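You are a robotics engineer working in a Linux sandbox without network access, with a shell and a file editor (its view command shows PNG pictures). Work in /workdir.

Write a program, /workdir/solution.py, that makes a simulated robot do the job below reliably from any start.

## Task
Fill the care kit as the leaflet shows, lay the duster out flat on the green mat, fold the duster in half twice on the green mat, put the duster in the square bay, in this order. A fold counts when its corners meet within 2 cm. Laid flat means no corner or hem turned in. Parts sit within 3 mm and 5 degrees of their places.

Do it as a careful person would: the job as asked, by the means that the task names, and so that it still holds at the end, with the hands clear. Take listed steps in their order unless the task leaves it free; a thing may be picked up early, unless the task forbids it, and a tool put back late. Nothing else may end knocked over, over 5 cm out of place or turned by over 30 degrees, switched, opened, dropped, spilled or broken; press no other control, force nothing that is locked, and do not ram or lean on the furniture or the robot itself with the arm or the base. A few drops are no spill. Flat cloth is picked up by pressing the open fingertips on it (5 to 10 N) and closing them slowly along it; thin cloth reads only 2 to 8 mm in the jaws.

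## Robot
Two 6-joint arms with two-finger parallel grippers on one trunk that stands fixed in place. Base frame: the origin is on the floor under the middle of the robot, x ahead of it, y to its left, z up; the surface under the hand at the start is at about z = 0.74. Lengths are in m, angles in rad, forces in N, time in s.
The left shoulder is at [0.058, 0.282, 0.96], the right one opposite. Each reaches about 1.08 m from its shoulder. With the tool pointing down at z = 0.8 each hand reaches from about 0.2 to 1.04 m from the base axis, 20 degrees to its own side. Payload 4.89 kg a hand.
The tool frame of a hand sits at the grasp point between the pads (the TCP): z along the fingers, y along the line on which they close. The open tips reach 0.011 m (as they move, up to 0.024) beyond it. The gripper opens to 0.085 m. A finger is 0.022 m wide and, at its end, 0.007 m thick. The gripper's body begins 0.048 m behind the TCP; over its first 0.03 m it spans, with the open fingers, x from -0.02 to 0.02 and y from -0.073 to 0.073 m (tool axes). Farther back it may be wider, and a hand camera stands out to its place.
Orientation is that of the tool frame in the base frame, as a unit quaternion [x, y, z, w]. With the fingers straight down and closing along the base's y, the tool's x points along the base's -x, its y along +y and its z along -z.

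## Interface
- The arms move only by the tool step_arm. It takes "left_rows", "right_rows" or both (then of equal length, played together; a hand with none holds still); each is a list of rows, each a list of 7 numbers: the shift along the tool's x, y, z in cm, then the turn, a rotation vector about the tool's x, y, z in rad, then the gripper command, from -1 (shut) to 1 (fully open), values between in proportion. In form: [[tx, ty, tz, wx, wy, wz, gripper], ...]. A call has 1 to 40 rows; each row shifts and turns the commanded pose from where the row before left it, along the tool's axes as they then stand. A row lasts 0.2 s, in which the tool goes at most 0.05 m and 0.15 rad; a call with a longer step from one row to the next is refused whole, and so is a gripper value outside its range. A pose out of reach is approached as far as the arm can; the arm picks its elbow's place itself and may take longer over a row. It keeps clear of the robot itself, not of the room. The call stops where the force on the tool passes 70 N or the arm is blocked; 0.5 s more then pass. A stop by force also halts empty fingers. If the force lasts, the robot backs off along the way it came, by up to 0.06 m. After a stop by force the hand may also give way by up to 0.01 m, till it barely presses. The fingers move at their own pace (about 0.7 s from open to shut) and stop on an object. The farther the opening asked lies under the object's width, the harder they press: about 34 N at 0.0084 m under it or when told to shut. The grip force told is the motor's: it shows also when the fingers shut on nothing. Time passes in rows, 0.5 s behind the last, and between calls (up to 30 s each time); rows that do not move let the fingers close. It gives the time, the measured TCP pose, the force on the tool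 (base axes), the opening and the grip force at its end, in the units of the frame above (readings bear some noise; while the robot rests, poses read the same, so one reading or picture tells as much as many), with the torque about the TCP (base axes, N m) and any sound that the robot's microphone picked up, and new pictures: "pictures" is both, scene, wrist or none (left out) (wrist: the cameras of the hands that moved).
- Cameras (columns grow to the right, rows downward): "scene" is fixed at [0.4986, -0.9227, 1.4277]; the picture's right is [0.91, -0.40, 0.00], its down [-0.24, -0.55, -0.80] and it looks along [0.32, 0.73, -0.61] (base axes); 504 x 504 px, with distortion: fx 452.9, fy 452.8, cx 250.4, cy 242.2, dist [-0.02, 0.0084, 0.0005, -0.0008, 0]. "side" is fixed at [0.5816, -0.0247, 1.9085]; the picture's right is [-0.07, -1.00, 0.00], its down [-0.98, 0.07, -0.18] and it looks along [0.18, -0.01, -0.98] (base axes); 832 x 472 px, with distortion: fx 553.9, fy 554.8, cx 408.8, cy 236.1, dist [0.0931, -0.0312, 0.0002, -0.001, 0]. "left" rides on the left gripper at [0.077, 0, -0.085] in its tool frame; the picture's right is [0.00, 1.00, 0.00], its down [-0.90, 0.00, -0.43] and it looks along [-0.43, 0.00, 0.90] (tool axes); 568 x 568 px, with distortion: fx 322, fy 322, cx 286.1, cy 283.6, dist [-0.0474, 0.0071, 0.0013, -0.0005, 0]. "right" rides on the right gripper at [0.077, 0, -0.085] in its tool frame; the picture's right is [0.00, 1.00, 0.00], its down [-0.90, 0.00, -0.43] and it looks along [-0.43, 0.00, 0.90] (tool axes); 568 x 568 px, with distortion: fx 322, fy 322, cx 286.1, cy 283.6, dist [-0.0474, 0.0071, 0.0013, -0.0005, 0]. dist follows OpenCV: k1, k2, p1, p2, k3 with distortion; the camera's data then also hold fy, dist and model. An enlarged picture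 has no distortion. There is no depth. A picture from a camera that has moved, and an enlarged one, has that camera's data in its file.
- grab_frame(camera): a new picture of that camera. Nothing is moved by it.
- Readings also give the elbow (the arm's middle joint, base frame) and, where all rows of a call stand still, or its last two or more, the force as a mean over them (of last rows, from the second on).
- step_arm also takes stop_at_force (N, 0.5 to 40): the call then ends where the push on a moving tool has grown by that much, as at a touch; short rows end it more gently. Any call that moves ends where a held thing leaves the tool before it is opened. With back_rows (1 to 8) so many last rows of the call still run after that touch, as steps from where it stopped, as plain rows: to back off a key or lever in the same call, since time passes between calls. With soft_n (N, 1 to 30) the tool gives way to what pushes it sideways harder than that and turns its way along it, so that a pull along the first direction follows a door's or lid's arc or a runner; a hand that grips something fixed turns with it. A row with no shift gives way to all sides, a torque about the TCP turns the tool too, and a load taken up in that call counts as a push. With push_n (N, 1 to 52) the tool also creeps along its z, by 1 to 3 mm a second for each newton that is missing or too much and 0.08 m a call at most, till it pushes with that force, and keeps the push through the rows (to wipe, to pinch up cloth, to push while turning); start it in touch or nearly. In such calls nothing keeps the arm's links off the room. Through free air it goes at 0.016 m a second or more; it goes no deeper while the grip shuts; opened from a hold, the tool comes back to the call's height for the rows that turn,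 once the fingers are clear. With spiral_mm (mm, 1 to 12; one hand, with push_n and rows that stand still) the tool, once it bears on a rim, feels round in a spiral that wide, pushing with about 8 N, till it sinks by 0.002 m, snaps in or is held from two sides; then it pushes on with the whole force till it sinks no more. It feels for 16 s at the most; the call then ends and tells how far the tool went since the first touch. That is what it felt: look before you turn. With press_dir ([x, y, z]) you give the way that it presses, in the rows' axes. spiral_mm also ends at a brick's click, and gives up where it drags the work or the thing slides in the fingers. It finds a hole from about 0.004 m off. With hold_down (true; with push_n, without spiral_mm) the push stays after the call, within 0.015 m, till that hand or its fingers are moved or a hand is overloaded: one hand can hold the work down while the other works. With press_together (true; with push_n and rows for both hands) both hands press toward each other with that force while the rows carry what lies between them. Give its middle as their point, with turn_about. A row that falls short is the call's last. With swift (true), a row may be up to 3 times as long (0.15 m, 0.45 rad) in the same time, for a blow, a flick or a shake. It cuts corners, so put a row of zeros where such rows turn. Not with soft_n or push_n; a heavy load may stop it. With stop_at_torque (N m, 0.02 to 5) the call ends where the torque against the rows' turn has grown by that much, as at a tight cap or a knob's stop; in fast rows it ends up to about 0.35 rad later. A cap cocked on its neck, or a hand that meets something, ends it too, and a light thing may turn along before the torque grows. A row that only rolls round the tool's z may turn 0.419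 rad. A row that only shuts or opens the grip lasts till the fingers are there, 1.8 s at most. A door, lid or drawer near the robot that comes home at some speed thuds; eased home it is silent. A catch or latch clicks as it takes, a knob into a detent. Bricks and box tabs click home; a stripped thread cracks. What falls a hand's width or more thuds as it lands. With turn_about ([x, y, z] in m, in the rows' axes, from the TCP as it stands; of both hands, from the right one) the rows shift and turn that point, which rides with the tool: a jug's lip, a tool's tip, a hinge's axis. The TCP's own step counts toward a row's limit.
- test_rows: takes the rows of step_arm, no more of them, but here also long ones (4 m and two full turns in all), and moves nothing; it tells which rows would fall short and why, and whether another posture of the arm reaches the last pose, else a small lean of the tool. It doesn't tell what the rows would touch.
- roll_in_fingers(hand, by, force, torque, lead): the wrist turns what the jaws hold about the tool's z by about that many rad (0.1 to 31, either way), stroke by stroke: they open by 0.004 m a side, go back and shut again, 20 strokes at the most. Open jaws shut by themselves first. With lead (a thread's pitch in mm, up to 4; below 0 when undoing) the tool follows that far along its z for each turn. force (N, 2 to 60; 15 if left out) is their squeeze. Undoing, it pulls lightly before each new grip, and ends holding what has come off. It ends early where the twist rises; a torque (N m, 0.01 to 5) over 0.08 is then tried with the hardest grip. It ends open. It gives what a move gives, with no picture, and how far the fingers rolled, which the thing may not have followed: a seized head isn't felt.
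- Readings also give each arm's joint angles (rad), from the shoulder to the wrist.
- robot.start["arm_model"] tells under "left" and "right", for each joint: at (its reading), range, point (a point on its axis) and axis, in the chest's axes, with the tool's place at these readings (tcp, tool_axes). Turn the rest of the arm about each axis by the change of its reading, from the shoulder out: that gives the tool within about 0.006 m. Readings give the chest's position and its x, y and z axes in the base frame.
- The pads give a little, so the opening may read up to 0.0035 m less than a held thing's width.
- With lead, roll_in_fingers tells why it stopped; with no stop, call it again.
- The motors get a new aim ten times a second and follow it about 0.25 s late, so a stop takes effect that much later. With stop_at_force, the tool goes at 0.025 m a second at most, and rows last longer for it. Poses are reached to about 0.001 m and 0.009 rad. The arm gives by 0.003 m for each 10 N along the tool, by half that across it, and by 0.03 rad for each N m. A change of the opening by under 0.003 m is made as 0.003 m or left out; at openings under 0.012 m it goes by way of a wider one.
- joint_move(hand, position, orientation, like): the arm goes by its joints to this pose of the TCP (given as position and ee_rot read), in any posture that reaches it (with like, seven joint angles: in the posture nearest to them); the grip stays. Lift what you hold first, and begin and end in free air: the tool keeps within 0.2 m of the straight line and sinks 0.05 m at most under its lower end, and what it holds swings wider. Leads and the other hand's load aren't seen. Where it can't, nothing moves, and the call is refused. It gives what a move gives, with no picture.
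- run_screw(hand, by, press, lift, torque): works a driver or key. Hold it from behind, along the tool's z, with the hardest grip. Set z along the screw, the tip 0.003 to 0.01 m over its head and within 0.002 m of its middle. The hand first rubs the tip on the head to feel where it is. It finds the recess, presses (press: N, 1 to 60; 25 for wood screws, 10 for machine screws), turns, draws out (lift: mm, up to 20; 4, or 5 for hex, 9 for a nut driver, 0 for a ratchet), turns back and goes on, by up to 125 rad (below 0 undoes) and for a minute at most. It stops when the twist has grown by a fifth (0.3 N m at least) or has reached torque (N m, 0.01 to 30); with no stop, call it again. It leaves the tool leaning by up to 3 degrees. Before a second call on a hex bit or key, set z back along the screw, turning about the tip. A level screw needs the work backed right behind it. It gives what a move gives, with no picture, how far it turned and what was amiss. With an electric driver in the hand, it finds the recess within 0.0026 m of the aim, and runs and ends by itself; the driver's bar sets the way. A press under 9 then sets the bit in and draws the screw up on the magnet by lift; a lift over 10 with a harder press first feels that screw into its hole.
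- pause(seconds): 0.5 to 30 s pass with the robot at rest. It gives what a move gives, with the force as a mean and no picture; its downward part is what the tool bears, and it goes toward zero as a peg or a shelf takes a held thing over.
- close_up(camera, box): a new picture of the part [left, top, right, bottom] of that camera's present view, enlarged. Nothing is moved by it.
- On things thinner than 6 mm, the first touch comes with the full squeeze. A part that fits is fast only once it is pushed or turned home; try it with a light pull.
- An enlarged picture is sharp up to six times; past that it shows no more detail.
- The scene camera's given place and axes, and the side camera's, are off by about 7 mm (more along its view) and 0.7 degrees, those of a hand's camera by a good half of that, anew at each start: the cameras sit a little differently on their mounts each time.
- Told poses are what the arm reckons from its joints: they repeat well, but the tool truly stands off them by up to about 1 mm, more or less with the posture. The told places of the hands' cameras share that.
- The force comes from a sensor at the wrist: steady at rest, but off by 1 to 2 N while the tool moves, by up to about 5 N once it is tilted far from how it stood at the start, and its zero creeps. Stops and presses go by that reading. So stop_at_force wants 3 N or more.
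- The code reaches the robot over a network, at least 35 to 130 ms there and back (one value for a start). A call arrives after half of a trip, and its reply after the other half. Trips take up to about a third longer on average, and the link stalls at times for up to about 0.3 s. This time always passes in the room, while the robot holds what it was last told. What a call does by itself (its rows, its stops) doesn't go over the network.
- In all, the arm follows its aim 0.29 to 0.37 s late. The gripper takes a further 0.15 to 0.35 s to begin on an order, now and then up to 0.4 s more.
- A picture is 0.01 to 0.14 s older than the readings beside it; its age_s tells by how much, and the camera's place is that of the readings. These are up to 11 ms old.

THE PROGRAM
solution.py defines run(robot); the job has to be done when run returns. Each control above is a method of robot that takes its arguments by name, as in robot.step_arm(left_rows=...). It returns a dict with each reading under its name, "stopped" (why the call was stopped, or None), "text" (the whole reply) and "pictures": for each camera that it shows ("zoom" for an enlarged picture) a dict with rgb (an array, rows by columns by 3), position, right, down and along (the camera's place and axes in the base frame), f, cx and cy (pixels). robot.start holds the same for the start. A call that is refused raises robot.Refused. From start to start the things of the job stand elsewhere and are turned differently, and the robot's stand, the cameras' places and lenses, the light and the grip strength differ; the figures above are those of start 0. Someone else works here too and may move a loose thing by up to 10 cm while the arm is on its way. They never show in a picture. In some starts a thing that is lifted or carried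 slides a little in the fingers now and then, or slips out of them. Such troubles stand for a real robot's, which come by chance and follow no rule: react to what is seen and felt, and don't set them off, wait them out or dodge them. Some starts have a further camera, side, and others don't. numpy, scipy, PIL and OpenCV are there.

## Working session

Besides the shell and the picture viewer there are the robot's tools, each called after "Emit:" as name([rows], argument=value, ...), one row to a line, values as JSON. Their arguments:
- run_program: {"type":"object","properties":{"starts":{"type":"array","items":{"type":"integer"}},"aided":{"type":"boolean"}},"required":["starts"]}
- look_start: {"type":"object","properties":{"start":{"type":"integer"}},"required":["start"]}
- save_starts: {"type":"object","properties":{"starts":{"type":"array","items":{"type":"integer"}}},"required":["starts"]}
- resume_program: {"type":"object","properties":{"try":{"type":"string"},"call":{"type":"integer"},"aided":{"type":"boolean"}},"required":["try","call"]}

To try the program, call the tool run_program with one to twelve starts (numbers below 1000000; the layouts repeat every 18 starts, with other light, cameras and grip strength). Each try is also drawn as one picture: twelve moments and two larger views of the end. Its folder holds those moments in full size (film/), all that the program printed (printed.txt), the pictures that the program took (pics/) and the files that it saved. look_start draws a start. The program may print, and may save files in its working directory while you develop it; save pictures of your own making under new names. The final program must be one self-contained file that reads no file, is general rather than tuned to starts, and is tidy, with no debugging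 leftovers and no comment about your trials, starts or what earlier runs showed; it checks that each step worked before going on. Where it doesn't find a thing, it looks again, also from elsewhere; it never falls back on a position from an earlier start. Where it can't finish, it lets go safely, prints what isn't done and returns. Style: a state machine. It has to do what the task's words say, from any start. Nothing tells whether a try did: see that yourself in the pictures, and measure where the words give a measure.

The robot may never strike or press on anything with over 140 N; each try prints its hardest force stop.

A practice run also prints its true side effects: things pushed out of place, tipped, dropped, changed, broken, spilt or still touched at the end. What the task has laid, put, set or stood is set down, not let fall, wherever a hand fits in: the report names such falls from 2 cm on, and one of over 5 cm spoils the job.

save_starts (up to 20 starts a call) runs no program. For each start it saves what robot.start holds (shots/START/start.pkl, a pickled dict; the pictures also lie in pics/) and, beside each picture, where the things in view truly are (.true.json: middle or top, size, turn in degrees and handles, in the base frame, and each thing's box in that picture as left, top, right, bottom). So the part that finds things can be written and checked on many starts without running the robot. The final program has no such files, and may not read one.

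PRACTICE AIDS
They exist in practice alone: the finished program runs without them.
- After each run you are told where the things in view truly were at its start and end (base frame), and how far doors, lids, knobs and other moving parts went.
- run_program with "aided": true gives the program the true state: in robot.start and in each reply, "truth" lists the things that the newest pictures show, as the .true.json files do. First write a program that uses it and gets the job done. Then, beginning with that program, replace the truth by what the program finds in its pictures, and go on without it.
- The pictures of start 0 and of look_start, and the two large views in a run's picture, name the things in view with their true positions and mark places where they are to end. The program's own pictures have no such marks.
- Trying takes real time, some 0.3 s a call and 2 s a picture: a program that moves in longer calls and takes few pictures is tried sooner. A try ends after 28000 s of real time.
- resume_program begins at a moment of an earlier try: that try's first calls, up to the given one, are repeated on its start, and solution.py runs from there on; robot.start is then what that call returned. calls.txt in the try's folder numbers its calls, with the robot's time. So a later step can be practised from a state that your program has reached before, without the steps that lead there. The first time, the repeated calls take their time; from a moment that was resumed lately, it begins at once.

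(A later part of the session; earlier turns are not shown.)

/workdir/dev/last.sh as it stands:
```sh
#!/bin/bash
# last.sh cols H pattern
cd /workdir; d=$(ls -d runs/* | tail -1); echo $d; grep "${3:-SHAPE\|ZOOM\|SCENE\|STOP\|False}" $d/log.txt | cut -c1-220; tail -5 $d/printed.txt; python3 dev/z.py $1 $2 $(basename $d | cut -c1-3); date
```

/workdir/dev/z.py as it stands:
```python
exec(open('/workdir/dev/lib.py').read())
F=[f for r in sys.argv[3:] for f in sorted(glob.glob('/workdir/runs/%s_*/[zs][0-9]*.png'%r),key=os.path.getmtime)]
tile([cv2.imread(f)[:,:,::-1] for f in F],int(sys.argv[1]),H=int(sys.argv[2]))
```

```bash
cd /workdir; dev/last.sh 3 400 'SHAPE\|RESULT\|push_n'
```

```text
runs/027_start21
   #3 t=596/587 pinch {'push_n': 20} l[0.786, 0.1136, 0.7644] F[-4.1, 1.1, 18.1] w40.3 
   #4 t=603/629 pinch {'push_n': 20} l[0.7877, 0.1149, 0.7661] F[0.3, 0.4, 20.0] w3.5 
RESULT 20 0.04 0.785 0.0029
   #12 t=619/679 pinch {'push_n': 20} r[0.7866, -0.055, 0.7576] F[-3.0, -2.0, 18.7] w71.2 
   #13 t=625/702 pinch {'push_n': 20} r[0.7881, -0.0538, 0.7659] F[-0.8, -2.1, 19.1] w3.5 
RESULT 20 0.07 0.785 0.0035
SHAPE 0  area 0.468 open 0.48 top 0.77 box [0.7448, 0.0247, -0.018] [148.0, 287.0] flaw 18 cuts [6, 7, 4, 2] D [249, 263, 14, 26, 252, 260] corners [[0.821, 0.153, 0.751], [0.796, -0.095, 0.757], [0.816, -0.099, 0.741], 
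   #23 t=644/729 pinch {'push_n': 8} l[0.7352, 0.1148, 0.7582] F[-1.3, 0.8, 6.7] w70.7 
   #24 t=648/743 pinch {'push_n': 8} l[0.7364, 0.1162, 0.7662] F[-0.4, 0.8, 7.3] w3.2 
RESULT 8 0.07 0.735 0.0032
   #32 t=665/776 pinch {'push_n': 8} r[0.7362, -0.055, 0.7617] F[-2.1, -1.5, 9.2] w54.7 
   #33 t=669/783 pinch {'push_n': 8} r[0.7367, -0.0532, 0.7663] F[1.0, 0.5, 8.7] w10.4 
RESULT 8 0.055 0.735 0.0099
SHAPE 1  area 0.436 open 0.45 top 0.771 box [0.7438, 0.0233, -0.0236] [148.0, 261.0] flaw 6 cuts [6, 4, 9, 2] D [250, 261, 10, 29, 263, 249] corners [[0.815, 0.153, 0.751], [0.792, -0.096, 0.757], [0.811, -0.11, 0.741], 
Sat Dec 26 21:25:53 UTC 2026
```

View /workdir/dev/m.png

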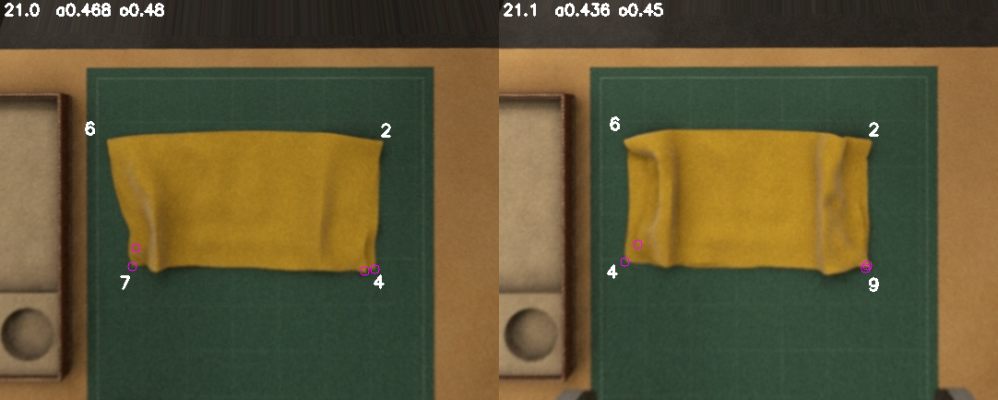

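```bash
cd /workdir; ls; ls runs | tail -8; wc -l src/*.py dev/*.py; cat src/a_head.py src/b_view.py
```

```text
dev
old
pics
runs
shots
solution.py
src
start0
020_start21
021_start21
022_start21
023_start21
024_start21
025_start21
026_start21
027_start21
    88 src/a_head.py
   209 src/b_view.py
   122 src/c_parts.py
    69 src/d_tray.py
   109 src/e_shape.py
   117 src/m_arms.py
    67 src/n_station.py
   318 src/p_kit.py
   151 src/q_cloth.py
   202 src/r_spread.py
    67 src/s_fold.py
    25 src/y_run.py
    49 dev/base.py
     1 dev/check.py
   118 dev/devrun.py
    11 dev/exp.py
    24 dev/lib.py
    98 dev/mo.py
    14 dev/mont.py
    11 dev/pinches.py
    11 dev/sheet.py
    14 dev/t_cal.py
    21 dev/t_corner.py
    36 dev/t_paint.py
    32 dev/t_pair.py
    17 dev/t_parts.py
    17 dev/t_shape.py
    33 dev/t_tray.py
    23 dev/t_tray2.py
    22 dev/t_tray3.py
     7 dev/v1.py
    12 dev/v2.py
    23 dev/v3.py
    15 dev/v4.py
     9 dev/v5.py
     3 dev/v6.py
    11 dev/v7.py
     3 dev/z.py
  2179 total
"""Fills the leather care kit, then spreads, folds and packs the duster.

The job is a state machine (see Job.run). Every state looks before it acts, checks its own
result and names the state that follows. All places come from the hand cameras, which are
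first calibrated on the edges of the green mat.
"""
from collections import Counter, namedtuple

import cv2
import numpy as np
from scipy import ndimage
from scipy.optimize import least_squares
from scipy.spatial.transform import Rotation as Rot

HANDS = ("left", "right")
SIDE = {"left": 1.0, "right": -1.0}
UP = np.array([0.0, 0.0, 1.0])

BENCH_Z = 0.74
MAT_SIDE = 0.38
DUSTER_SIDE = 0.30


# ---------------------------------------------------------------- geometry

def unit(v):
    v = np.asarray(v, float)
    return v / (np.linalg.norm(v, axis=-1, keepdims=True) + 1e-12)


def norm(v):
    return np.linalg.norm(v, axis=-1)


def heading(angle):
    return np.array([np.cos(angle), np.sin(angle)])


def bearing(v):
    return float(np.arctan2(v[1], v[0]))


def across(v):
    """The plane vector v turned a quarter turn to the left."""
    v = np.asarray(v, float)
    return np.stack([-v[..., 1], v[..., 0]], -1)


def wrap(angle, period=2 * np.pi):
    return (angle + period / 2) % period - period / 2


def lifted(xy, height=0.0):
    """Plane points as space points, so high over the bench."""
    xy = np.asarray(xy, float)[..., :2]
    return np.concatenate([xy, np.full(xy.shape[:-1] + (1,), BENCH_Z + height)], -1)


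def placed(local, pose):
    """Points given in a thing's own plane frame, for the thing at pose (x, y, yaw)."""
    local = np.asarray(local, float)
    ahead = heading(pose[2])
    return np.asarray(pose[:2]) + local[..., :1] * ahead + local[..., 1:2] * across(ahead)


def box_outline(half_x, half_y, count, trim=0.0):
    """Points on a centred rectangle, and their outward normals."""
    run = np.linspace(-1, 1, count)[:, None]
    points, normals = [], []
    for normal, out, along in (((1, 0), half_x, half_y), ((-1, 0), half_x, half_y),
                               ((0, 1), half_y, half_x), ((0, -1), half_y, half_x)):
        points.append(np.multiply(normal, out) + run * across(normal) * (along - trim))
        normals.append(np.tile(normal, (count, 1)))
    return np.concatenate(points), np.concatenate(normals).astype(float)


def ring(count):
    angles = np.arange(count) * 2 * np.pi / count
    return np.stack([np.cos(angles), np.sin(angles)], -1)


def gap_to_segment(point, a, b):
    share = np.clip(np.sum((point - a) * (b - a), -1) / (np.sum((b - a) ** 2) + 1e-12), 0, 1)
    return norm(point - a - np.multiply.outer(share, b - a))


class Trouble(Exception):
    """A step cannot be done."""


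# ---------------------------------------------------------------- pictures

class View:
    """A picture with its camera.

    mount corrects the camera's told place (shift and turn, in its own axes); bench is the tone
    in which this camera shows the bench.
    """

    def __init__(self, picture, on_hand=True, mount=None, bench=None):
        self.rgb = np.asarray(picture["rgb"], np.float32)
        self.tone = tones(cv2.GaussianBlur(self.rgb, (0, 0), 0.8)) - (0.0 if bench is None else bench)
        self.likeness = {}
        self.told_place = np.asarray(picture["position"], float)
        self.told_axes = np.column_stack([picture[k] for k in ("right", "down", "along")])
        self.focal = np.array([picture["f"], picture.get("fy", picture["f"])], float)
        self.centre = np.array([picture["cx"], picture["cy"]], float)
        self.dist = np.asarray(picture.get("dist", np.zeros(5)), float)
        self.on_hand = on_hand
        self.set_mount(np.zeros(6) if mount is None else mount)

    def set_mount(self, mount):
        self.place = self.told_place + self.told_axes @ mount[:3]
        self.axes = self.told_axes @ Rot.from_rotvec(mount[3:]).as_matrix()

    def _slopes(self, points):
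        local = (np.asarray(points, float) - self.place) @ self.axes
        return local[..., :2] / np.maximum(local[..., 2:], 1e-3)

    def pixels(self, points):
        slopes = np.clip(self._slopes(points), -2, 2)
        x, y = slopes[..., 0], slopes[..., 1]
        k1, k2, p1, p2, k3 = self.dist
        r2 = x * x + y * y
        k = 1 + r2 * (k1 + r2 * (k2 + r2 * k3))
        bent = np.stack([x * k + 2 * p1 * x * y + p2 * (r2 + 2 * x * x),
                         y * k + p1 * (r2 + 2 * y * y) + 2 * p2 * x * y], -1)
        return bent * self.focal + self.centre

    def sees(self, points):
        """Which points lie in the picture and clear of the hand's own open fingers."""
        uv, slopes = self.pixels(points), self._slopes(points)
        rows, columns = self.rgb.shape[:2]
        seen = (uv > 1).all(-1) & (uv < (columns - 2, rows - 2)).all(-1)
        seen &= (np.abs(slopes) < 1.5).all(-1)
        if self.on_hand:
            seen &= (slopes[..., 1] < 0.11) | (np.abs(slopes[..., 0]) < 0.27) & (slopes[..., 1] < 0.55)
        return seen

    def at(self, uv, image=None):
        """Interpolated picture values at these pixels."""
        image = self.rgb if image is None else image
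        flat = np.asarray(uv, np.float32).reshape(-1, 2)
        padded = np.pad(flat, ((0, -len(flat) % 1024), (0, 0))).reshape(-1, 1024, 2)
        values = cv2.remap(image, padded, None, cv2.INTER_LINEAR, borderMode=cv2.BORDER_REPLICATE)
        return values.reshape(-1, *image.shape[2:])[:len(flat)].reshape(uv.shape[:-1] + image.shape[2:])

    def colours(self, points):
        return self.at(self.pixels(points))

    def onto(self, uv, z):
        """Where the rays through these pixels meet the level z."""
        slopes = cv2.undistortPoints(((uv - self.centre) / self.focal).reshape(-1, 1, 2),
                                     np.eye(3), self.dist).reshape(-1, 2)
        rays = np.column_stack([slopes, np.ones(len(slopes))]) @ self.axes.T
        return self.place[:2] + rays[:, :2] * ((z - self.place[2]) / rays[:, 2])[:, None]


class Plan:
    """A patch of the bench seen from straight above: rows run along x, columns along y."""

    def __init__(self, centre, half_x, half_y, cell):
        self.cell = cell
        self.origin = np.asarray(centre[:2], float) - (half_x, half_y)
        shape = int(2 * half_x / cell) + 1, int(2 * half_y / cell) + 1
        self.xy = self.origin + cell * np.moveaxis(np.indices(shape), 0, -1)

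    def draw(self, view, height=0.0):
        points = lifted(self.xy, height)
        return view.colours(points), view.sees(points)

    def cells(self, xy):
        index = np.rint((np.asarray(xy) - self.origin) / self.cell).astype(int)
        index = np.clip(index, 0, np.subtract(self.xy.shape[:2], 1))
        return index[..., 0], index[..., 1]

    def outline(self, mask):
        """The outer border of the mask's largest piece, anticlockwise as seen from above."""
        borders, _ = cv2.findContours(mask.astype(np.uint8), cv2.RETR_EXTERNAL, cv2.CHAIN_APPROX_NONE)
        border = self.origin + self.cell * max(borders, key=cv2.contourArea)[:, 0, ::-1]
        return border if cv2.contourArea(border.astype(np.float32), True) > 0 else border[::-1]


RED, BLUE, LIGHT = np.eye(3)


def tones(rgb):
    """Log colour: red over green, blue over green, and brightness."""
    logs = np.log(rgb + 4.0)
    return np.stack([logs[..., 0] - logs[..., 1], logs[..., 2] - logs[..., 1], logs[..., 1]], -1)


def is_green(rgb):
    tone = tones(rgb)
    return (tone[..., 0] < -0.22) & (tone[..., 1] < 0.12) & (rgb[..., 1] > 25)


def is_wood(rgb):
    tone = tones(rgb)
    return ((tone[..., 0] > 0.1) & (tone[..., 0] < 0.48) & (tone[..., 1] < -0.28)
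            & (tone[..., 1] > -0.85) & (rgb[..., 0] > 70))


def largest(mask):
    labels, count = ndimage.label(mask)
    if not count:
        return mask
    return labels == 1 + np.argmax(np.bincount(labels.ravel())[1:])


def disc(radius):
    return cv2.getStructuringElement(cv2.MORPH_ELLIPSE, (2 * radius + 1, 2 * radius + 1))


def morph(mask, operation, radius):
    return cv2.morphologyEx(mask.astype(np.uint8), operation, disc(radius)) > 0


def find_steps(view, image, points, normals, reach):
    """Looks across each space point, within reach along its plane normal, for a rise in image.

    Gives the pixels of the steepest rises and their slopes, zero where there is none.
    """
    centre = view.pixels(points)
    way = view.pixels(points + 0.001 * np.pad(normals, ((0, 0), (0, 1)))) - centre
    span = int(np.ceil(min(reach * 2000 * np.median(norm(way)), 200))) + 4
    offsets = np.arange(-span, span + 1) / 2
    uv = centre[:, None] + unit(way)[:, None] * offsets[:, None]
    beside = unit(across(way))[:, None, None] * np.arange(-2, 3)[:, None]
    profile = view.at(uv[:, :, None] + beside, image.astype(np.float32)).mean(2)
    score = ndimage.gaussian_filter1d(profile, 2.0, axis=1, order=1, mode="nearest")
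    peak = 1 + np.argmax(score[:, 1:-1], axis=1)
    rows = np.arange(len(points))
    before, top, after = (score[rows, peak + k] for k in (-1, 0, 1))
    shift = np.clip(0.5 * (before - after) / np.minimum(before - 2 * top + after, -1e-6), -1, 1)
    edge = centre + unit(way) * (offsets[peak] + shift / 2)[:, None]
    return edge, np.where(view.sees(points) & (top >= before) & (top >= after), top, 0.0)


# ---------------------------------------------------------------- the mat

def spot_mat(views):
    """Rough pose of the green mat from any pictures, or None."""
    plan = Plan((0.8, 0.0), 0.45, 0.8, 0.005)
    votes = np.zeros(plan.xy.shape[:2], np.float32)
    for view in views:
        rgb, seen = plan.draw(view)
        votes += seen * (is_green(rgb) * 1.0 - is_wood(rgb))
    size = int(MAT_SIDE / plan.cell)
    best, pose = 0.25 * size * size, None
    for yaw in np.radians(np.arange(-44, 45, 2)):
        stencil = np.zeros((2 * size + 1, 2 * size + 1), np.float32)
        cv2.fillConvexPoly(stencil, cv2.boxPoints(((size, size), (size, size), -np.degrees(yaw))).round().astype(int), 1)
        score = cv2.filter2D(votes, -1, stencil * size * size / stencil.sum(), borderType=cv2.BORDER_CONSTANT)
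        if score.max() > best:
            best = score.max()
            pose = np.append(plan.xy[np.unravel_index(score.argmax(), score.shape)], yaw)
    return pose


def fit_mat(views, pose, mount=None):
    """Fits the mat's edges. Without a given mount, the camera's mount is fitted too.

    Gives (mat pose, mount), or None where too little of the edges is found.
    """
    local, local_normals = box_outline(MAT_SIDE / 2, MAT_SIDE / 2, 70, trim=0.004)
    free = mount is None
    state = np.concatenate([pose, [0.0], np.zeros(6) if free else mount])
    anchor = state[3:].copy()
    give = np.array([0.0005] + [0.004] * 3 + [0.008] * 3) * (1 if free else 1e-3)
    for reach in (0.025, 0.005, 0.003):
        found = []
        for view in views:
            view.set_mount(state[4:])
            points = lifted(placed(local, state[:3]))
            normals = placed(local_normals, (0, 0, state[2]))
            edge, score = find_steps(view, view.rgb @ (1, 0, -1), points, normals, reach)
            on_bench = view.onto(edge, BENCH_Z)
            good = ((score > 2) & is_green(view.colours(lifted(on_bench - 0.004 * normals)))
                    & is_wood(view.colours(lifted(on_bench + 0.004 * normals))))
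            if good.sum() > 10:
                found.append((view, edge[good], local_normals[good]))
        if not found or np.abs(np.concatenate([f[2] for f in found])).sum(0).min() < 20:
            return None

        def misses(s):
            out = [0.0005 * (s[3:] - anchor) / give]
            for view, edge, outward in found:
                view.set_mount(s[4:])
                offset = view.onto(edge, BENCH_Z) - s[:2]
                out.append(np.sum(offset * placed(outward, (0, 0, s[2])), -1) - MAT_SIDE / 2 - s[3])
            return np.concatenate(out)

        state = least_squares(misses, state, loss="soft_l1", f_scale=0.0005, x_scale=0.001, max_nfev=25).x
    if np.median(np.abs(misses(state))) > 0.001:
        return None
    return state[:3], state[4:]
```

```bash
cd /workdir; cat src/m_arms.py src/n_station.py src/q_cloth.py
```

```text
# ---------------------------------------------------------------- moving the hands

OPEN, SHUT = 0.085, 0.0
TRAVEL, CARRY, CREEP = 0.22, 0.09, 0.02
CLEAR = 0.135
ARM_FOOT = {hand: np.array([0.06, 0.42 * SIDE[hand]]) for hand in HANDS}

# A waypoint. What is None stays as it is; gap is the opening asked from its first row on.
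Aim = namedtuple("Aim", "place turn gap speed rows", defaults=(None, None, None, TRAVEL, 1))


def tool(yaw=0.0, lean=(0.0, 0.0)):
    """Fingers down and turned by yaw, then leaned so that the tips point toward lean, by its length."""
    return Rot.from_rotvec([lean[1], -lean[0], 0]) * Rot.from_euler("z", yaw) * Rot.from_quat([0, 1, 0, 0])


def tip_reach(gap):
    """How far the fingertips stand beyond the TCP at this opening."""
    return np.interp(gap, (0.03, 0.045, 0.06, OPEN), (0.0245, 0.023, 0.0195, 0.0105))


def unwound(hand, yaw):
    """The same yaw, within the one full turn that keeps the hand's wrist from winding up."""
    return wrap(yaw + SIDE[hand]) - SIDE[hand]


def yaw_of(turn):
    return bearing(-turn.apply((1, 0, 0)))


def stretch_of(hand, xy):
    return norm(np.asarray(xy)[..., :2] - ARM_FOOT[hand])


def room_between(places):
    """How far the two arms stay apart, seen from above, with the hands upright at these places."""
    lines = []
    for hand, xy in zip(HANDS, places):
        way = heading(bearing(xy - ARM_FOOT[hand]) + SIDE[hand] * np.arcsin(0.133 / stretch_of(hand, xy)))
        wrist = xy - 0.1 * way
        forearm = wrist + SIDE[hand] * 0.133 * across(way)
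        lines.append(np.vstack([np.linspace(xy, wrist, 4), np.linspace(wrist, forearm, 5),
                                np.linspace(forearm, forearm - 0.4 * way, 12)]))
    return norm(lines[0][:, None] - lines[1]).min()


class Arms:
    """Plays waypoints given in the base frame, and keeps the latest readings."""

    def __init__(self, robot):
        self.robot = robot
        self.reading = robot.start
        self.gap = dict.fromkeys(HANDS, OPEN)

    def place(self, hand):
        return np.array(self.reading[hand + "_position"], float)

    def turn(self, hand):
        return Rot.from_quat(self.reading[hand + "_ee_rot"])

    def width(self, hand):
        return self.reading[hand + "_gripper_width"]

    def force(self, hand):
        return np.array(self.reading[hand + "_wrist_force"], float)

    def rows(self, paths):
        """The rows of step_arm for each hand's list of aims; the lists are played together."""
        at = {hand: (self.place(hand), self.turn(hand)) for hand in paths}
        rows = {hand: [] for hand in paths}
        for aims in zip(*paths.values()):
            legs, count = {}, 1
            for hand, aim in zip(paths, aims):
                place, turn = at[hand]
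                at[hand] = (place if aim.place is None else np.asarray(aim.place, float),
                            turn if aim.turn is None else aim.turn)
                self.gap[hand] = self.gap[hand] if aim.gap is None else aim.gap
                shift, twist = at[hand][0] - place, (turn.inv() * at[hand][1]).as_rotvec()
                legs[hand] = turn, shift, twist
                count = max(count, aim.rows, int(np.ceil(max(norm(shift) / aim.speed * 5, norm(twist) / 0.14))))
            for hand, (turn, shift, twist) in legs.items():
                grip = np.clip(2 * self.gap[hand] / OPEN - 1, -1, 1)
                for row in range(count):
                    step = (turn * Rot.from_rotvec(twist * row / count)).inv().apply(shift * 100 / count)
                    rows[hand].append([float(v) for v in (*step, *(twist / count), grip)])
        return rows

    def together(self, paths, **options):
        """Moves the hands. Tells whether all rows were played."""
        rows = self.rows(paths)
        for first in range(0, max(map(len, rows.values())), 40):
            part = {hand + "_rows": rows[hand][first:first + 40] for hand in rows}
            self.reading = self.robot.step_arm(**part, **options)
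            if self.reading["stopped"]:
                return False
        return True

    def move(self, hand, *aims, **options):
        return self.together({hand: aims}, **options)

    def approach(self, hand, place, turn=None, gap=None):
        """Aims that lead a hand to a place over the top of all that stands on the bench."""
        here, level = self.place(hand), BENCH_Z + CLEAR
        first, last = (np.append(end[:2], max(end[2], level)) for end in (here, place))
        turn = self.turn(hand) if turn is None else turn
        halfway = tool(np.mean([unwound(hand, yaw_of(end)) for end in (self.turn(hand), turn)]))
        return [Aim(first), Aim((first + last) / 2, halfway, gap), Aim(last, turn), Aim(place)]

    def settle(self, hand, place, turn, tolerance):
        """Corrects the hand's pose until the readings agree with it."""
        for _ in range(5):
            if norm((self.place(hand) - place)[:2]) < tolerance and (self.turn(hand).inv() * turn).magnitude() < 0.006:
                break
            if not self.move(hand, Aim(place, turn), Aim()):
                break


# ---------------------------------------------------------------- looking round the bench

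class Station:
    """The hands with their cameras, and the place of the mat that all else is reckoned from."""

    def __init__(self, robot):
        self.robot = robot
        self.arms = Arms(robot)
        self.mount = dict.fromkeys(HANDS)
        self.bench = dict.fromkeys(HANDS)
        self.mat = None

    def on_mat(self, ahead, left):
        return placed((ahead, left), self.mat)

    def snap(self, hand):
        picture = self.robot.grab_frame(camera=hand)["pictures"][hand]
        return View(picture, mount=self.mount[hand], bench=self.bench[hand])

    def look(self, hand, xy, height, yaw=0.0):
        """A picture from the open hand held so high over xy, or as near to that as it reaches."""
        out = np.asarray(xy, float) - ARM_FOOT[hand]
        out *= min(1.0, np.interp(height, (0.13, 0.33, 0.41), (0.89, 0.835, 0.785)) / norm(out))
        place = lifted(ARM_FOOT[hand] + out, height)
        self.make_room(hand, place)
        self.arms.move(hand, *self.arms.approach(hand, place, tool(yaw), OPEN), Aim())
        return self.snap(hand)

    def rest_place(self, hand):
        side = 0.0 if self.mat is None else self.mat[1]
        return np.array([0.62, side + 0.40 * SIDE[hand], BENCH_Z + 0.24])

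    def rest(self, *hands):
        self.arms.together({h: self.arms.approach(h, self.rest_place(h), tool()) for h in hands})

    def make_room(self, hand, place):
        """Takes the other hand out of the way of a hand that is to go to place."""
        other = HANDS[hand == "left"]
        if (place[1] - self.arms.place(other)[1]) * SIDE[hand] < 0.33:
            self.rest(other)

    def find_mat(self):
        pictures = self.robot.start["pictures"]
        views = [View(picture, on_hand=name in HANDS) for name, picture in pictures.items()]
        for hand, side in (("right", -0.15), ("left", 0.15), ("right", -0.45), ("left", 0.45)):
            self.mat = spot_mat(views)
            if self.mat is not None:
                return
            views.append(self.look(hand, (0.7, side), 0.3))
        raise Trouble("the green mat is not to be seen")

    def calibrate(self, hand):
        """Finds how the hand's camera sits, from three views of the mat's edges."""
        side, views = SIDE[hand], []
        for shift in (0.0, 0.04):
            for ahead, left, height, yaw in ((-0.04, 0.06, 0.30, 0.0), (-0.05, 0.10, 0.26, -1.57),
                                             (-0.09, 0.14, 0.15, 0.7)):
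                views.append(self.look(hand, self.on_mat(ahead - shift, side * left), height + shift, side * yaw))
            fit = fit_mat(views, self.mat)
            if fit is not None:
                self.mat, self.mount[hand] = fit
                rgb = np.concatenate([view.rgb for view in views])
                self.bench[hand] = np.median(tones(rgb[is_wood(rgb)]), 0)
                return
        raise Trouble("the %s camera does not show the edges of the mat" % hand)


# ---------------------------------------------------------------- handling the duster

# Where the fingertips are to meet, along which line they close, and from what opening.
# With stay, the hand follows so that the finger that closing points to stays in its place.
Pinch = namedtuple("Pinch", "xy closing gap stay", defaults=(0.0,))


def reach_at(height):
    """How far from its foot an upright hand reaches with its TCP so high over the bench."""
    return np.interp(height, (0.03, 0.13, 0.33, 0.43), (0.912, 0.895, 0.835, 0.775))


class Duster:
    """Finding, pinching, carrying and letting go of the duster. Places are those of the fingertips."""

    def __init__(self, station):
        self.station, self.arms = station, station.arms
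        self.yaw = dict.fromkeys(HANDS, 0.0)
        self.lean = dict.fromkeys(HANDS, 0.0)
        self.shape = self.expected = None

    # ---- looking

    def find(self):
        """Looks for the duster, first where it is expected, and keeps its whole outline."""
        station = self.station
        places = [station.on_mat(*place) for place in ((0.06, 0.3), (0.0, 0.0), (0.0, -0.35), (0.0, 0.5))]
        for place in [self.expected] * (self.expected is not None) + places:
            shape = self.outline([self.look_at(place)])
            if shape.found and len(shape.unseen):
                place = shape.unseen.mean(0)
                shape = self.outline(shape.views + [self.look_at(place, np.pi / 2 * (place[0] > shape.middle[0]))])
            if shape.found:
                self.shape, self.expected = shape, shape.middle
                return shape
        raise Trouble("the duster is not to be seen")

    def outline(self, views):
        return Shape(views, Plan(self.station.on_mat(0.06, 0.0), 0.32, 0.75, 0.002))

    def look_at(self, xy, turned=0.0):
        hand = HANDS[int(xy[1] < 0)]
        return self.station.look(hand, (max(xy[0], 0.7), xy[1] + SIDE[hand] * 0.02), 0.33, -SIDE[hand] * turned)

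    def look_at_corners(self):
        """Adds a view from straight above each corner, in which a raised corner does not pass for a flat one."""
        views = list(self.shape.views)
        for corner in sorted(self.shape.box_corners(), key=lambda corner: corner.xy[1]):
            hand = HANDS[int(corner.xy[1] < self.shape.middle[1])]
            views.append(self.station.look(hand, corner.xy + 0.077 * corner.inward, 0.15, bearing(corner.inward)))
        shape = self.outline(views)
        self.shape = shape if shape.found else self.find()
        return self.shape

    # ---- handling

    def tips(self, hand):
        return self.arms.place(hand) + self.arms.turn(hand).apply(tip_reach(self.arms.gap[hand]) * UP)

    def aim(self, hand, xy, height, gap=SHUT, level=False, **options):
        """Fingertips to a place, the hand leaning outward as far as it must to reach it.

        With level it leans only in the way that keeps both fingertips equally low.
        """
        out = np.asarray(xy[:2]) - ARM_FOOT[hand]
        way = heading(self.yaw[hand]) if level or self.lean[hand] else unit(out)
        share = way @ unit(out)
        lean = max(norm(out) - reach_at(height + 0.025), 0) / 0.22 * share / max(share ** 2, 0.05)
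        lean = self.lean[hand] or (np.clip(lean, -0.6, 0.6) if level else min(lean, 0.95))
        turn = tool(self.yaw[hand], lean * way)
        return Aim(lifted(xy, height + 0.011 * abs(np.sin(lean))) - turn.apply(tip_reach(gap) * UP), turn, gap, **options)

    def face(self, hand, closing, inward):
        """Sets the hand's yaw so that it closes along a line, with its camera on the side away from inward."""
        ahead = across(closing)
        self.yaw[hand] = unwound(hand, bearing(ahead if ahead @ inward > 0 else -ahead))

    def holds(self, hand):
        return self.arms.gap[hand] == SHUT and self.arms.width(hand) > 0.0007

    def pinch(self, pinches, over=0.02):
        """Presses the open fingertips on the cloth and closes them along it. Tells whether all hands hold cloth."""
        arms, push = self.arms, V.get('push', 8)
        if len(pinches) == 1:
            (hand, pinch), = pinches.items()
            self.face(hand, pinch.closing, heading(-SIDE[hand] * 0.6))
            self.station.make_room(hand, pinch.xy)
        else:
            for hand, other in zip(HANDS, HANDS[::-1]):
                self.face(hand, pinches[hand].closing, pinches[other].xy - pinches[hand].xy)
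            self.station.rest(*HANDS)
        above = {h: self.aim(h, p.xy, over, p.gap, level=True) for h, p in pinches.items()}
        if not arms.together({h: arms.approach(h, a.place, a.turn, a.gap) for h, a in above.items()}):
            return False
        arms.together({h: [self.aim(h, p.xy, 0.003, p.gap, level=True, speed=CREEP)] for h, p in pinches.items()},
                      stop_at_force=4)
        arms.together({h: [Aim(rows=2)] for h in pinches}, push_n=push)
        arms.together({h: self.stroke(h, p) for h, p in pinches.items()}, push_n=push)
        return all(map(self.holds, pinches))

    def stroke(self, hand, pinch):
        """Aims that shut the fingers slowly."""
        way = pinch.gap - 0.013
        shift = np.append((pinch.stay + 0.05) * way / 2 * pinch.closing, 0.0)
        return [Aim(self.arms.place(hand) + share * shift, gap=pinch.gap - share * way)
                for share in (0.25, 0.5, 0.75, 1.0)] + [Aim(gap=SHUT, rows=2)]

    def carry(self, ways, **options):
        """Leads the fingertips along ways, lists of (xy, height). Tells whether the cloth is still held."""
        done = self.arms.together({h: [self.aim(h, *point, **options) for point in way] for h, way in ways.items()})
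        return done and all(map(self.holds, ways))

    def let_go(self, hands, gap=0.036, floor=0.004):
        """Lowers the hands until they touch or are at floor, opens them and lifts them."""
        arms = self.arms
        here = {h: self.tips(h) for h in hands}
        if any(place[2] > BENCH_Z + floor + 0.025 for place in here.values()):
            arms.together({h: [self.aim(h, here[h], floor + 0.025, level=True, speed=CARRY)] for h in hands})
        arms.together({h: [self.aim(h, here[h], floor, level=True, speed=CREEP)] for h in hands}, stop_at_force=3)
        arms.together({h: [Aim(gap=gap)] for h in hands})
        arms.together({h: [Aim(arms.place(h) + rise * UP, speed=speed) for rise, speed in ((0.02, 0.05), (0.07, CARRY))]
                       for h in hands})
        self.lean = dict.fromkeys(HANDS, 0.0)

    def brush(self, corner):
        """Skims outward over a corner with the shut fingers, which turns it back if it stands up."""
        hand = min(HANDS, key=lambda h: stretch_of(h, corner.xy))
        start, end = corner.xy + 0.045 * corner.inward, corner.xy - 0.006 * corner.inward
        self.face(hand, corner.inward, heading(-SIDE[hand] * 0.6))
        self.station.make_room(hand, corner.xy)
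        above = self.aim(hand, start, 0.02)
        self.arms.move(hand, *self.arms.approach(hand, above.place, above.turn, SHUT))
        self.arms.move(hand, *(self.aim(hand, xy, V.get('skim', 0.004), speed=CREEP) for xy in (start, end)), stop_at_force=4)
        self.arms.move(hand, Aim(self.arms.place(hand) + 0.04 * UP, speed=CARRY))

    def shake(self, hand):
        swing = 100 * self.arms.turn(hand).inv().apply((0.0, 0.1, 0.0))
        rows = [[*(way * swing).tolist(), 0, 0, 0, -1] for way in (1, -1) * 3]
        self.arms.reading = self.arms.robot.step_arm(**{hand + "_rows": rows}, swift=True)

    def pull_taut(self):
        """Moves the hands apart until the cloth pulls. Gives half their distance."""
        def half():
            return (self.tips("left") - self.tips("right"))[1] / 2

        way = min(0.205 - half(), 0.06)
        self.arms.together({h: [Aim(self.arms.place(h) + (0, SIDE[h] * way, 0), speed=CREEP / 2)] for h in HANDS},
                           stop_at_force=3)
        return half() - 0.003
```

```bash
cd /workdir; cat src/r_spread.py src/s_fold.py src/y_run.py
```

```text
# ---------------------------------------------------------------- spreading the duster

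HANG = 0.315
CLEAN_CUT = 0.009

# What was last done to the duster, and where the fingers left it.
Lay = namedtuple("Lay", "kind held")


class Spreading:
    """The states that lay the duster out flat on the mat."""

    def __init__(self, duster):
        self.duster, self.station = duster, duster.station
        self.then = None
        self.last = Lay(None, [])
        self.pair = None
        self.rounds = self.misses = self.idle = 0
        self.best_area = 0.0
        self.brushed = False
        self.chance = np.random.default_rng(0)

    @property
    def home(self):
        """Where the middle of the flat duster is to be: on the mat, and in reach of both hands."""
        return self.station.on_mat(-0.025, np.clip(-0.25 * self.station.mat[1], -0.02, 0.02))

    # ---- states

    def survey(self):
        """Looks at the duster and decides what it needs."""
        self.rounds += 1
        if self.rounds > V.get('rounds', 45):
            raise Trouble("the duster cannot be laid flat")
        shape = self.duster.find()
        if shape.open:
            shape = self.duster.look_at_corners()
            if self.is_flat(shape):
                return self.then
            if self.turned_corners(shape) and not self.brushed:
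                return self.brush_corners
        self.idle = 0 if shape.open or shape.area > self.best_area + 0.04 else self.idle + (self.misses != 1)
        self.best_area = max(self.best_area, shape.area)
        cost, self.pair = self.best_pair(shape)
        if self.last.kind == "corner" and cost > 2.5:
            cost, self.pair = min((cost, self.pair), self.diagonal(shape), key=lambda option: option[0])
        return self.lay_by_hem if cost < (7.0 if self.last.kind else 2.5) and self.idle < 3 else self.lay_by_corner

    def brush_corners(self):
        for corner in self.turned_corners(self.duster.shape):
            self.duster.brush(corner)
        self.brushed = True
        return self.survey

    def lay_by_corner(self):
        """Hangs the duster from one tip and draws it out sideways: its far end is then a true corner."""
        duster = self.duster
        hand, tip = min(((h, t) for h in HANDS for t in duster.shape.tips), key=lambda pick: self.tip_cost(*pick))
        pinch = self.hem_pinch(tip, heading(-SIDE[hand])) if tip.flat else self.nip(tip)
        side, x = SIDE[hand], self.home[0] - 0.01
        start = max(self.home[1] - 0.11, -0.13) if hand == "left" else self.home[1] + 0.25
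        done = duster.pinch({hand: pinch}, over=0.04) and duster.carry({hand: [(pinch.xy, 0.1)]})
        if done:
            self.station.rest(HANDS[hand == "left"])
            duster.yaw[hand] = -side * 0.5
            done = duster.carry({hand: [((x, start + side * 0.25), 0.3), ((x, start + side * 0.17), 0.44)]})
        if done:
            duster.shake(hand)
            duster.expected = np.array([x, start + side * 0.19])
            done = duster.carry({hand: [((x, start), 0.40), ((x, start + side * 0.03), 0.33), ((x, start + side * 0.38), 0.02)]})
            self.best_area = 0.0
        return self.finish("corner", [hand], done)

    def lay_by_hem(self):
        """Hangs the duster from two tips and draws it out over the mat.

        The same face stays up, unless a corner that is tucked under has to be got at.
        """
        duster, shape, (left, right) = self.duster, self.duster.shape, self.pair
        along = unit(left.xy - right.xy)
        clean = self.is_hem(shape, left, right)
        pinches = {hand: self.hem_pinch(tip, -SIDE[hand] * along) if abs(tip.angle - np.pi / 2) < 0.4 else self.nip(tip)
                   for hand, tip in zip(HANDS, self.pair)}
        half = norm(pinches["left"].xy - pinches["right"].xy) / 2 - (0.001 if clean else 0.008)
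        flip = bool(self.tucked_corners(shape))
        ahead = np.sign(across(along) @ (shape.middle - left.xy)) * (-1 if flip else 1)

        def both(*points):
            y = self.home[1] if clean else max(self.home[1] + 0.01, self.station.mat[1] - 0.125 + half)
            return {h: [((self.home[0] + ahead * x, y + SIDE[h] * half), height) for x, height in points] for h in HANDS}

        done = duster.pinch(pinches) and duster.carry({h: [(p.xy, 0.08)] for h, p in pinches.items()})
        if done:
            for hand, pinch in pinches.items():
                duster.yaw[hand] = -SIDE[hand] * np.pi / 2 if pinch.stay else duster.yaw[hand] + np.pi / 2 - bearing(along)
            duster.expected = self.home
            done = duster.carry(both((0.0, 0.25), (-0.10, HANG)))
        if done:
            half = half if clean else duster.pull_taut()
            done = duster.carry(both((-0.155, HANG - 0.02), (-0.145, HANG - 0.05), (0.08, 0.05), (0.12, 0.012)))
        return self.finish("flip" if flip else "clean" if clean and shape.open else "hem", HANDS, done)

    def finish(self, kind, hands, done):
        if done:
            self.last, self.brushed = Lay(kind, [self.duster.tips(hand)[:2] for hand in hands]), False
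        self.misses = 0 if done else self.misses + 1
        self.duster.let_go(hands)
        return self.survey

    # ---- judging

    def turned_corners(self, shape):
        return [tip for tip in shape.tips if tip.cut > CLEAN_CUT] if shape.open else []

    def tucked_corners(self, shape):
        """Corners that neither hanging free nor brushing has turned back."""
        return [tip for tip in self.turned_corners(shape) if self.last.kind == "clean" and not self.was_held(tip)]

    def was_held(self, tip):
        return any(norm(xy - tip.xy) < 0.08 for xy in self.last.held)

    def is_flat(self, shape):
        return (shape.open and shape.half.min() > 0.141 and shape.flaw < 0.012 and not self.turned_corners(shape)
                and shape.lies_within(self.station.mat, MAT_SIDE / 2))

    @staticmethod
    def is_hem(shape, left, right):
        """Whether two tips are flat corners with a whole, straight hem between them."""
        return (left.flat and right.flat and abs(norm(left.xy - right.xy) - 0.295) < 0.015
                and shape.gap_to(np.linspace(left.xy, right.xy, 11)[1:-1]).max() < 0.015)

    # ---- planning

    def awkwardness(self, hand, tip):
        """What speaks against this hand taking this tip: the reach, and the tray beside the mat."""
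        xy = tip.xy + 0.025 * tip.inward
        return max(stretch_of(hand, xy) - 0.92, 0) / 0.01 + max(self.station.mat[1] - 0.17 - xy[1], 0) / 0.005

    def luck(self):
        """A little chance, so that what has failed is not repeated for ever."""
        return self.chance.random() * min(self.misses + self.idle, 3)

    def tip_cost(self, hand, tip):
        """Far ends of the duster are likely to be corners; the one that trailed last is a clean one."""
        far = norm(tip.xy - self.last.held[0]) if self.last.kind == "corner" else self.duster.shape.span_from(tip.xy)
        return (0.05 * max(tip.angle - 1.6, 0) - far + 0.03 * self.awkwardness(hand, tip)
                + 0.08 * (hand == "right") + 0.02 * self.luck())

    def pairs(self, shape):
        """The pairs of tips, left one first, that the hands can take together, and how awkward that is."""
        for left in shape.tips:
            for right in shape.tips:
                hem = left.xy - right.xy
                if norm(hem) > 0.21 and hem[1] > -0.2 * norm(hem):
                    room = room_between([tip.xy + 0.03 * tip.inward for tip in (left, right)])
                    if room > 0.12:
                        yield left, right, (self.awkwardness("left", left) + self.awkwardness("right", right)
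                                            + 0.8 * abs(unit(hem)[0]) + 0.5 * self.luck())

    def best_pair(self, shape):
        """The two tips that are most like the ends of one hem, and how unlike they are."""
        options = [(np.inf, None)]
        for left, right, cost in self.pairs(shape):
            hem = left.xy - right.xy
            sides = (shape.outline - left.xy) @ across(unit(hem))
            cost += max((norm(hem) - 0.302) / 0.008, (0.29 - norm(hem)) / 0.025, 0) + min(sides.max(), -sides.min()) / 0.04
            for tip, way in ((left, -unit(hem)), (right, unit(hem))):
                if tip.flat:
                    cost += min(abs(np.arccos(tip.inward @ way) - np.pi / 4) / 0.4, 1.0) + 20 * max(tip.cut - CLEAN_CUT, 0)
                elif shape.span_from(tip.xy) > 0.32 and shape.span_from(tip.xy) > shape.length - 0.012:
                    cost += 0.6
                else:
                    cost += 1.0 + min(abs(tip.angle - np.pi / 2) / 0.5, 1.5)
            if self.was_held(left) and self.was_held(right):
                cost += -3.0 if self.tucked_corners(shape) else 3.0
            options.append((cost, (left, right)))
        return min(options, key=lambda option: option[0])

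    def diagonal(self, shape):
        """The two ends of the drawn-out duster. Laid from these it is a triangle, whose point is a third corner."""
        options = [(2.5 + cost + (shape.length - norm(left.xy - right.xy)) / 0.02 + max(0.32 - shape.length, 0) / 0.01,
                    (left, right)) for left, right, cost in self.pairs(shape)]
        return min(options + [(np.inf, None)], key=lambda option: option[0])

    def nip(self, tip):
        """A small pinch that takes a tip and little else."""
        more = 0.005 * (self.misses % 3)
        return Pinch(tip.xy + (0.014 + more) * tip.inward, tip.inward, 0.04 + more)

    def hem_pinch(self, tip, toward):
        """A pinch across that edge of a square tip which runs most nearly toward.

        On the open duster it spares the very corner, which would keep a bend.
        """
        shape, gap = self.duster.shape, 0.036 + 0.005 * (self.misses % 3)
        side = np.sign(across(tip.inward) @ toward) or 1.0
        edge = heading(bearing(tip.inward) + side * tip.angle / 2)
        foot = shape.nearest(tip.xy + (V.get('along', 0.034) if shape.open else 0.014) * edge)
        inward = -side * across(edge)
        return Pinch(foot + (gap / 2 + 0.006) * inward, inward, gap, 0.95)


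# ---------------------------------------------------------------- folding and packing the duster

class Folding:
    """The states that fold the flat duster twice and lay it in the bay.

    Each fold is made as with a towel: the cloth is pinched on the crease and raised until its
    halves hang together, then drawn out over the mat.
    """

    def __init__(self, duster, kit, spreading):
        self.duster, self.kit, self.spreading, self.station = duster, kit, spreading, duster.station
        self.then = None

    # ---- states

    def fold_once(self):
        duster, shape = self.duster, self.duster.shape
        ahead = heading(shape.pose[2])
        pinches = {}
        for hand in HANDS:
            outward = SIDE[hand] * across(ahead)
            ends = [tip.xy for tip in shape.tips if (tip.xy - shape.middle) @ outward > 0]
            pinches[hand] = Pinch(shape.nearest(np.mean(ends, 0)) - 0.014 * outward, ahead, V.get('gap1', 0.04))
        half = norm(pinches["left"].xy - pinches["right"].xy) / 2
        if duster.pinch(pinches) and duster.carry({h: [(p.xy, 0.15)] for h, p in pinches.items()}, speed=0.06):
            duster.yaw = {hand: -SIDE[hand] * np.pi / 2 for hand in HANDS}
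            home = self.spreading.home
            duster.carry({h: [(home + (x, SIDE[h] * half), height) for x, height in ((0.09, 0.145), (-0.09, 0.012))]
                          for h in HANDS}, speed=0.08)
        duster.let_go(HANDS, 0.02)
        duster.find()
        return self.fold_again

    def fold_again(self):
        duster, shape, home = self.duster, self.duster.shape, self.spreading.home
        ahead = heading(shape.pose[2])
        if V.get('one'):
            offsets = {"right": 0.0}
        else:
            near, far = HANDS if self.station.mat[1] < 0 else HANDS[::-1]
            offsets = {near: 0.016 - shape.half[0], far: shape.half[0] - 0.022}
            duster.lean[near] = V.get('lean', 0.4)
        pinches = {h: Pinch(shape.pose[:2] + offset * ahead, across(ahead), V.get('gap2', 0.04)) for h, offset in offsets.items()}
        if duster.pinch(pinches) and duster.carry({h: [(p.xy, 0.15)] for h, p in pinches.items()}, speed=0.06):
            duster.yaw = {h: yaw - shape.pose[2] for h, yaw in duster.yaw.items()}
            duster.carry({h: [(home + (offset - 0.02, y), height) for y, height in ((0.11, 0.145), (-0.07, 0.012))]
                          for h, offset in offsets.items()}, speed=0.08)
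        duster.let_go(list(pinches), 0.02, floor=0.007)
        duster.find()
        return self.pack

    def pack(self):
        duster, shape, tray = self.duster, self.duster.shape, self.kit.tray
        left, gap = across(heading(shape.pose[2])), V.get('gap3', 0.036)
        foot = shape.nearest(shape.pose[:2] - shape.half[1] * left)
        pinch = Pinch(foot + (gap / 2 + V.get('inset3', 0.006)) * left, left, gap, 0.95)
        self.station.rest("left")
        if duster.pinch({"right": pinch}, over=0.035) and duster.carry({"right": [(pinch.xy, 0.19)]}, speed=0.06):
            duster.yaw["right"] += tray[2] - shape.pose[2]
            way = [(placed(BAY_MIDDLE + (0.0, y), tray), height) for y, height in ((0.12, 0.17), (-0.06, 0.025))]
            duster.carry({"right": way}, speed=0.08)
            duster.expected = placed(BAY_MIDDLE, tray)
        duster.let_go(["right"], 0.024, floor=0.012)
        duster.find()
        return self.then


# ---------------------------------------------------------------- the state machine

def run(robot):
    station = Station(robot)
    duster = Duster(station)
    spreading = Spreading(duster)
    kit = Kit(station, spreading.survey)
    folding = Folding(duster, kit, spreading)
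    spreading.then = folding.fold_once

    def prepare():
        station.find_mat()
        for hand in HANDS:
            station.calibrate(hand)
        return kit.find_part

    state = prepare
    try:
        while state is not None:
            state = state()
    except (Trouble, robot.Refused) as trouble:
        print("Not done:", trouble)
    station.rest(*HANDS)
```

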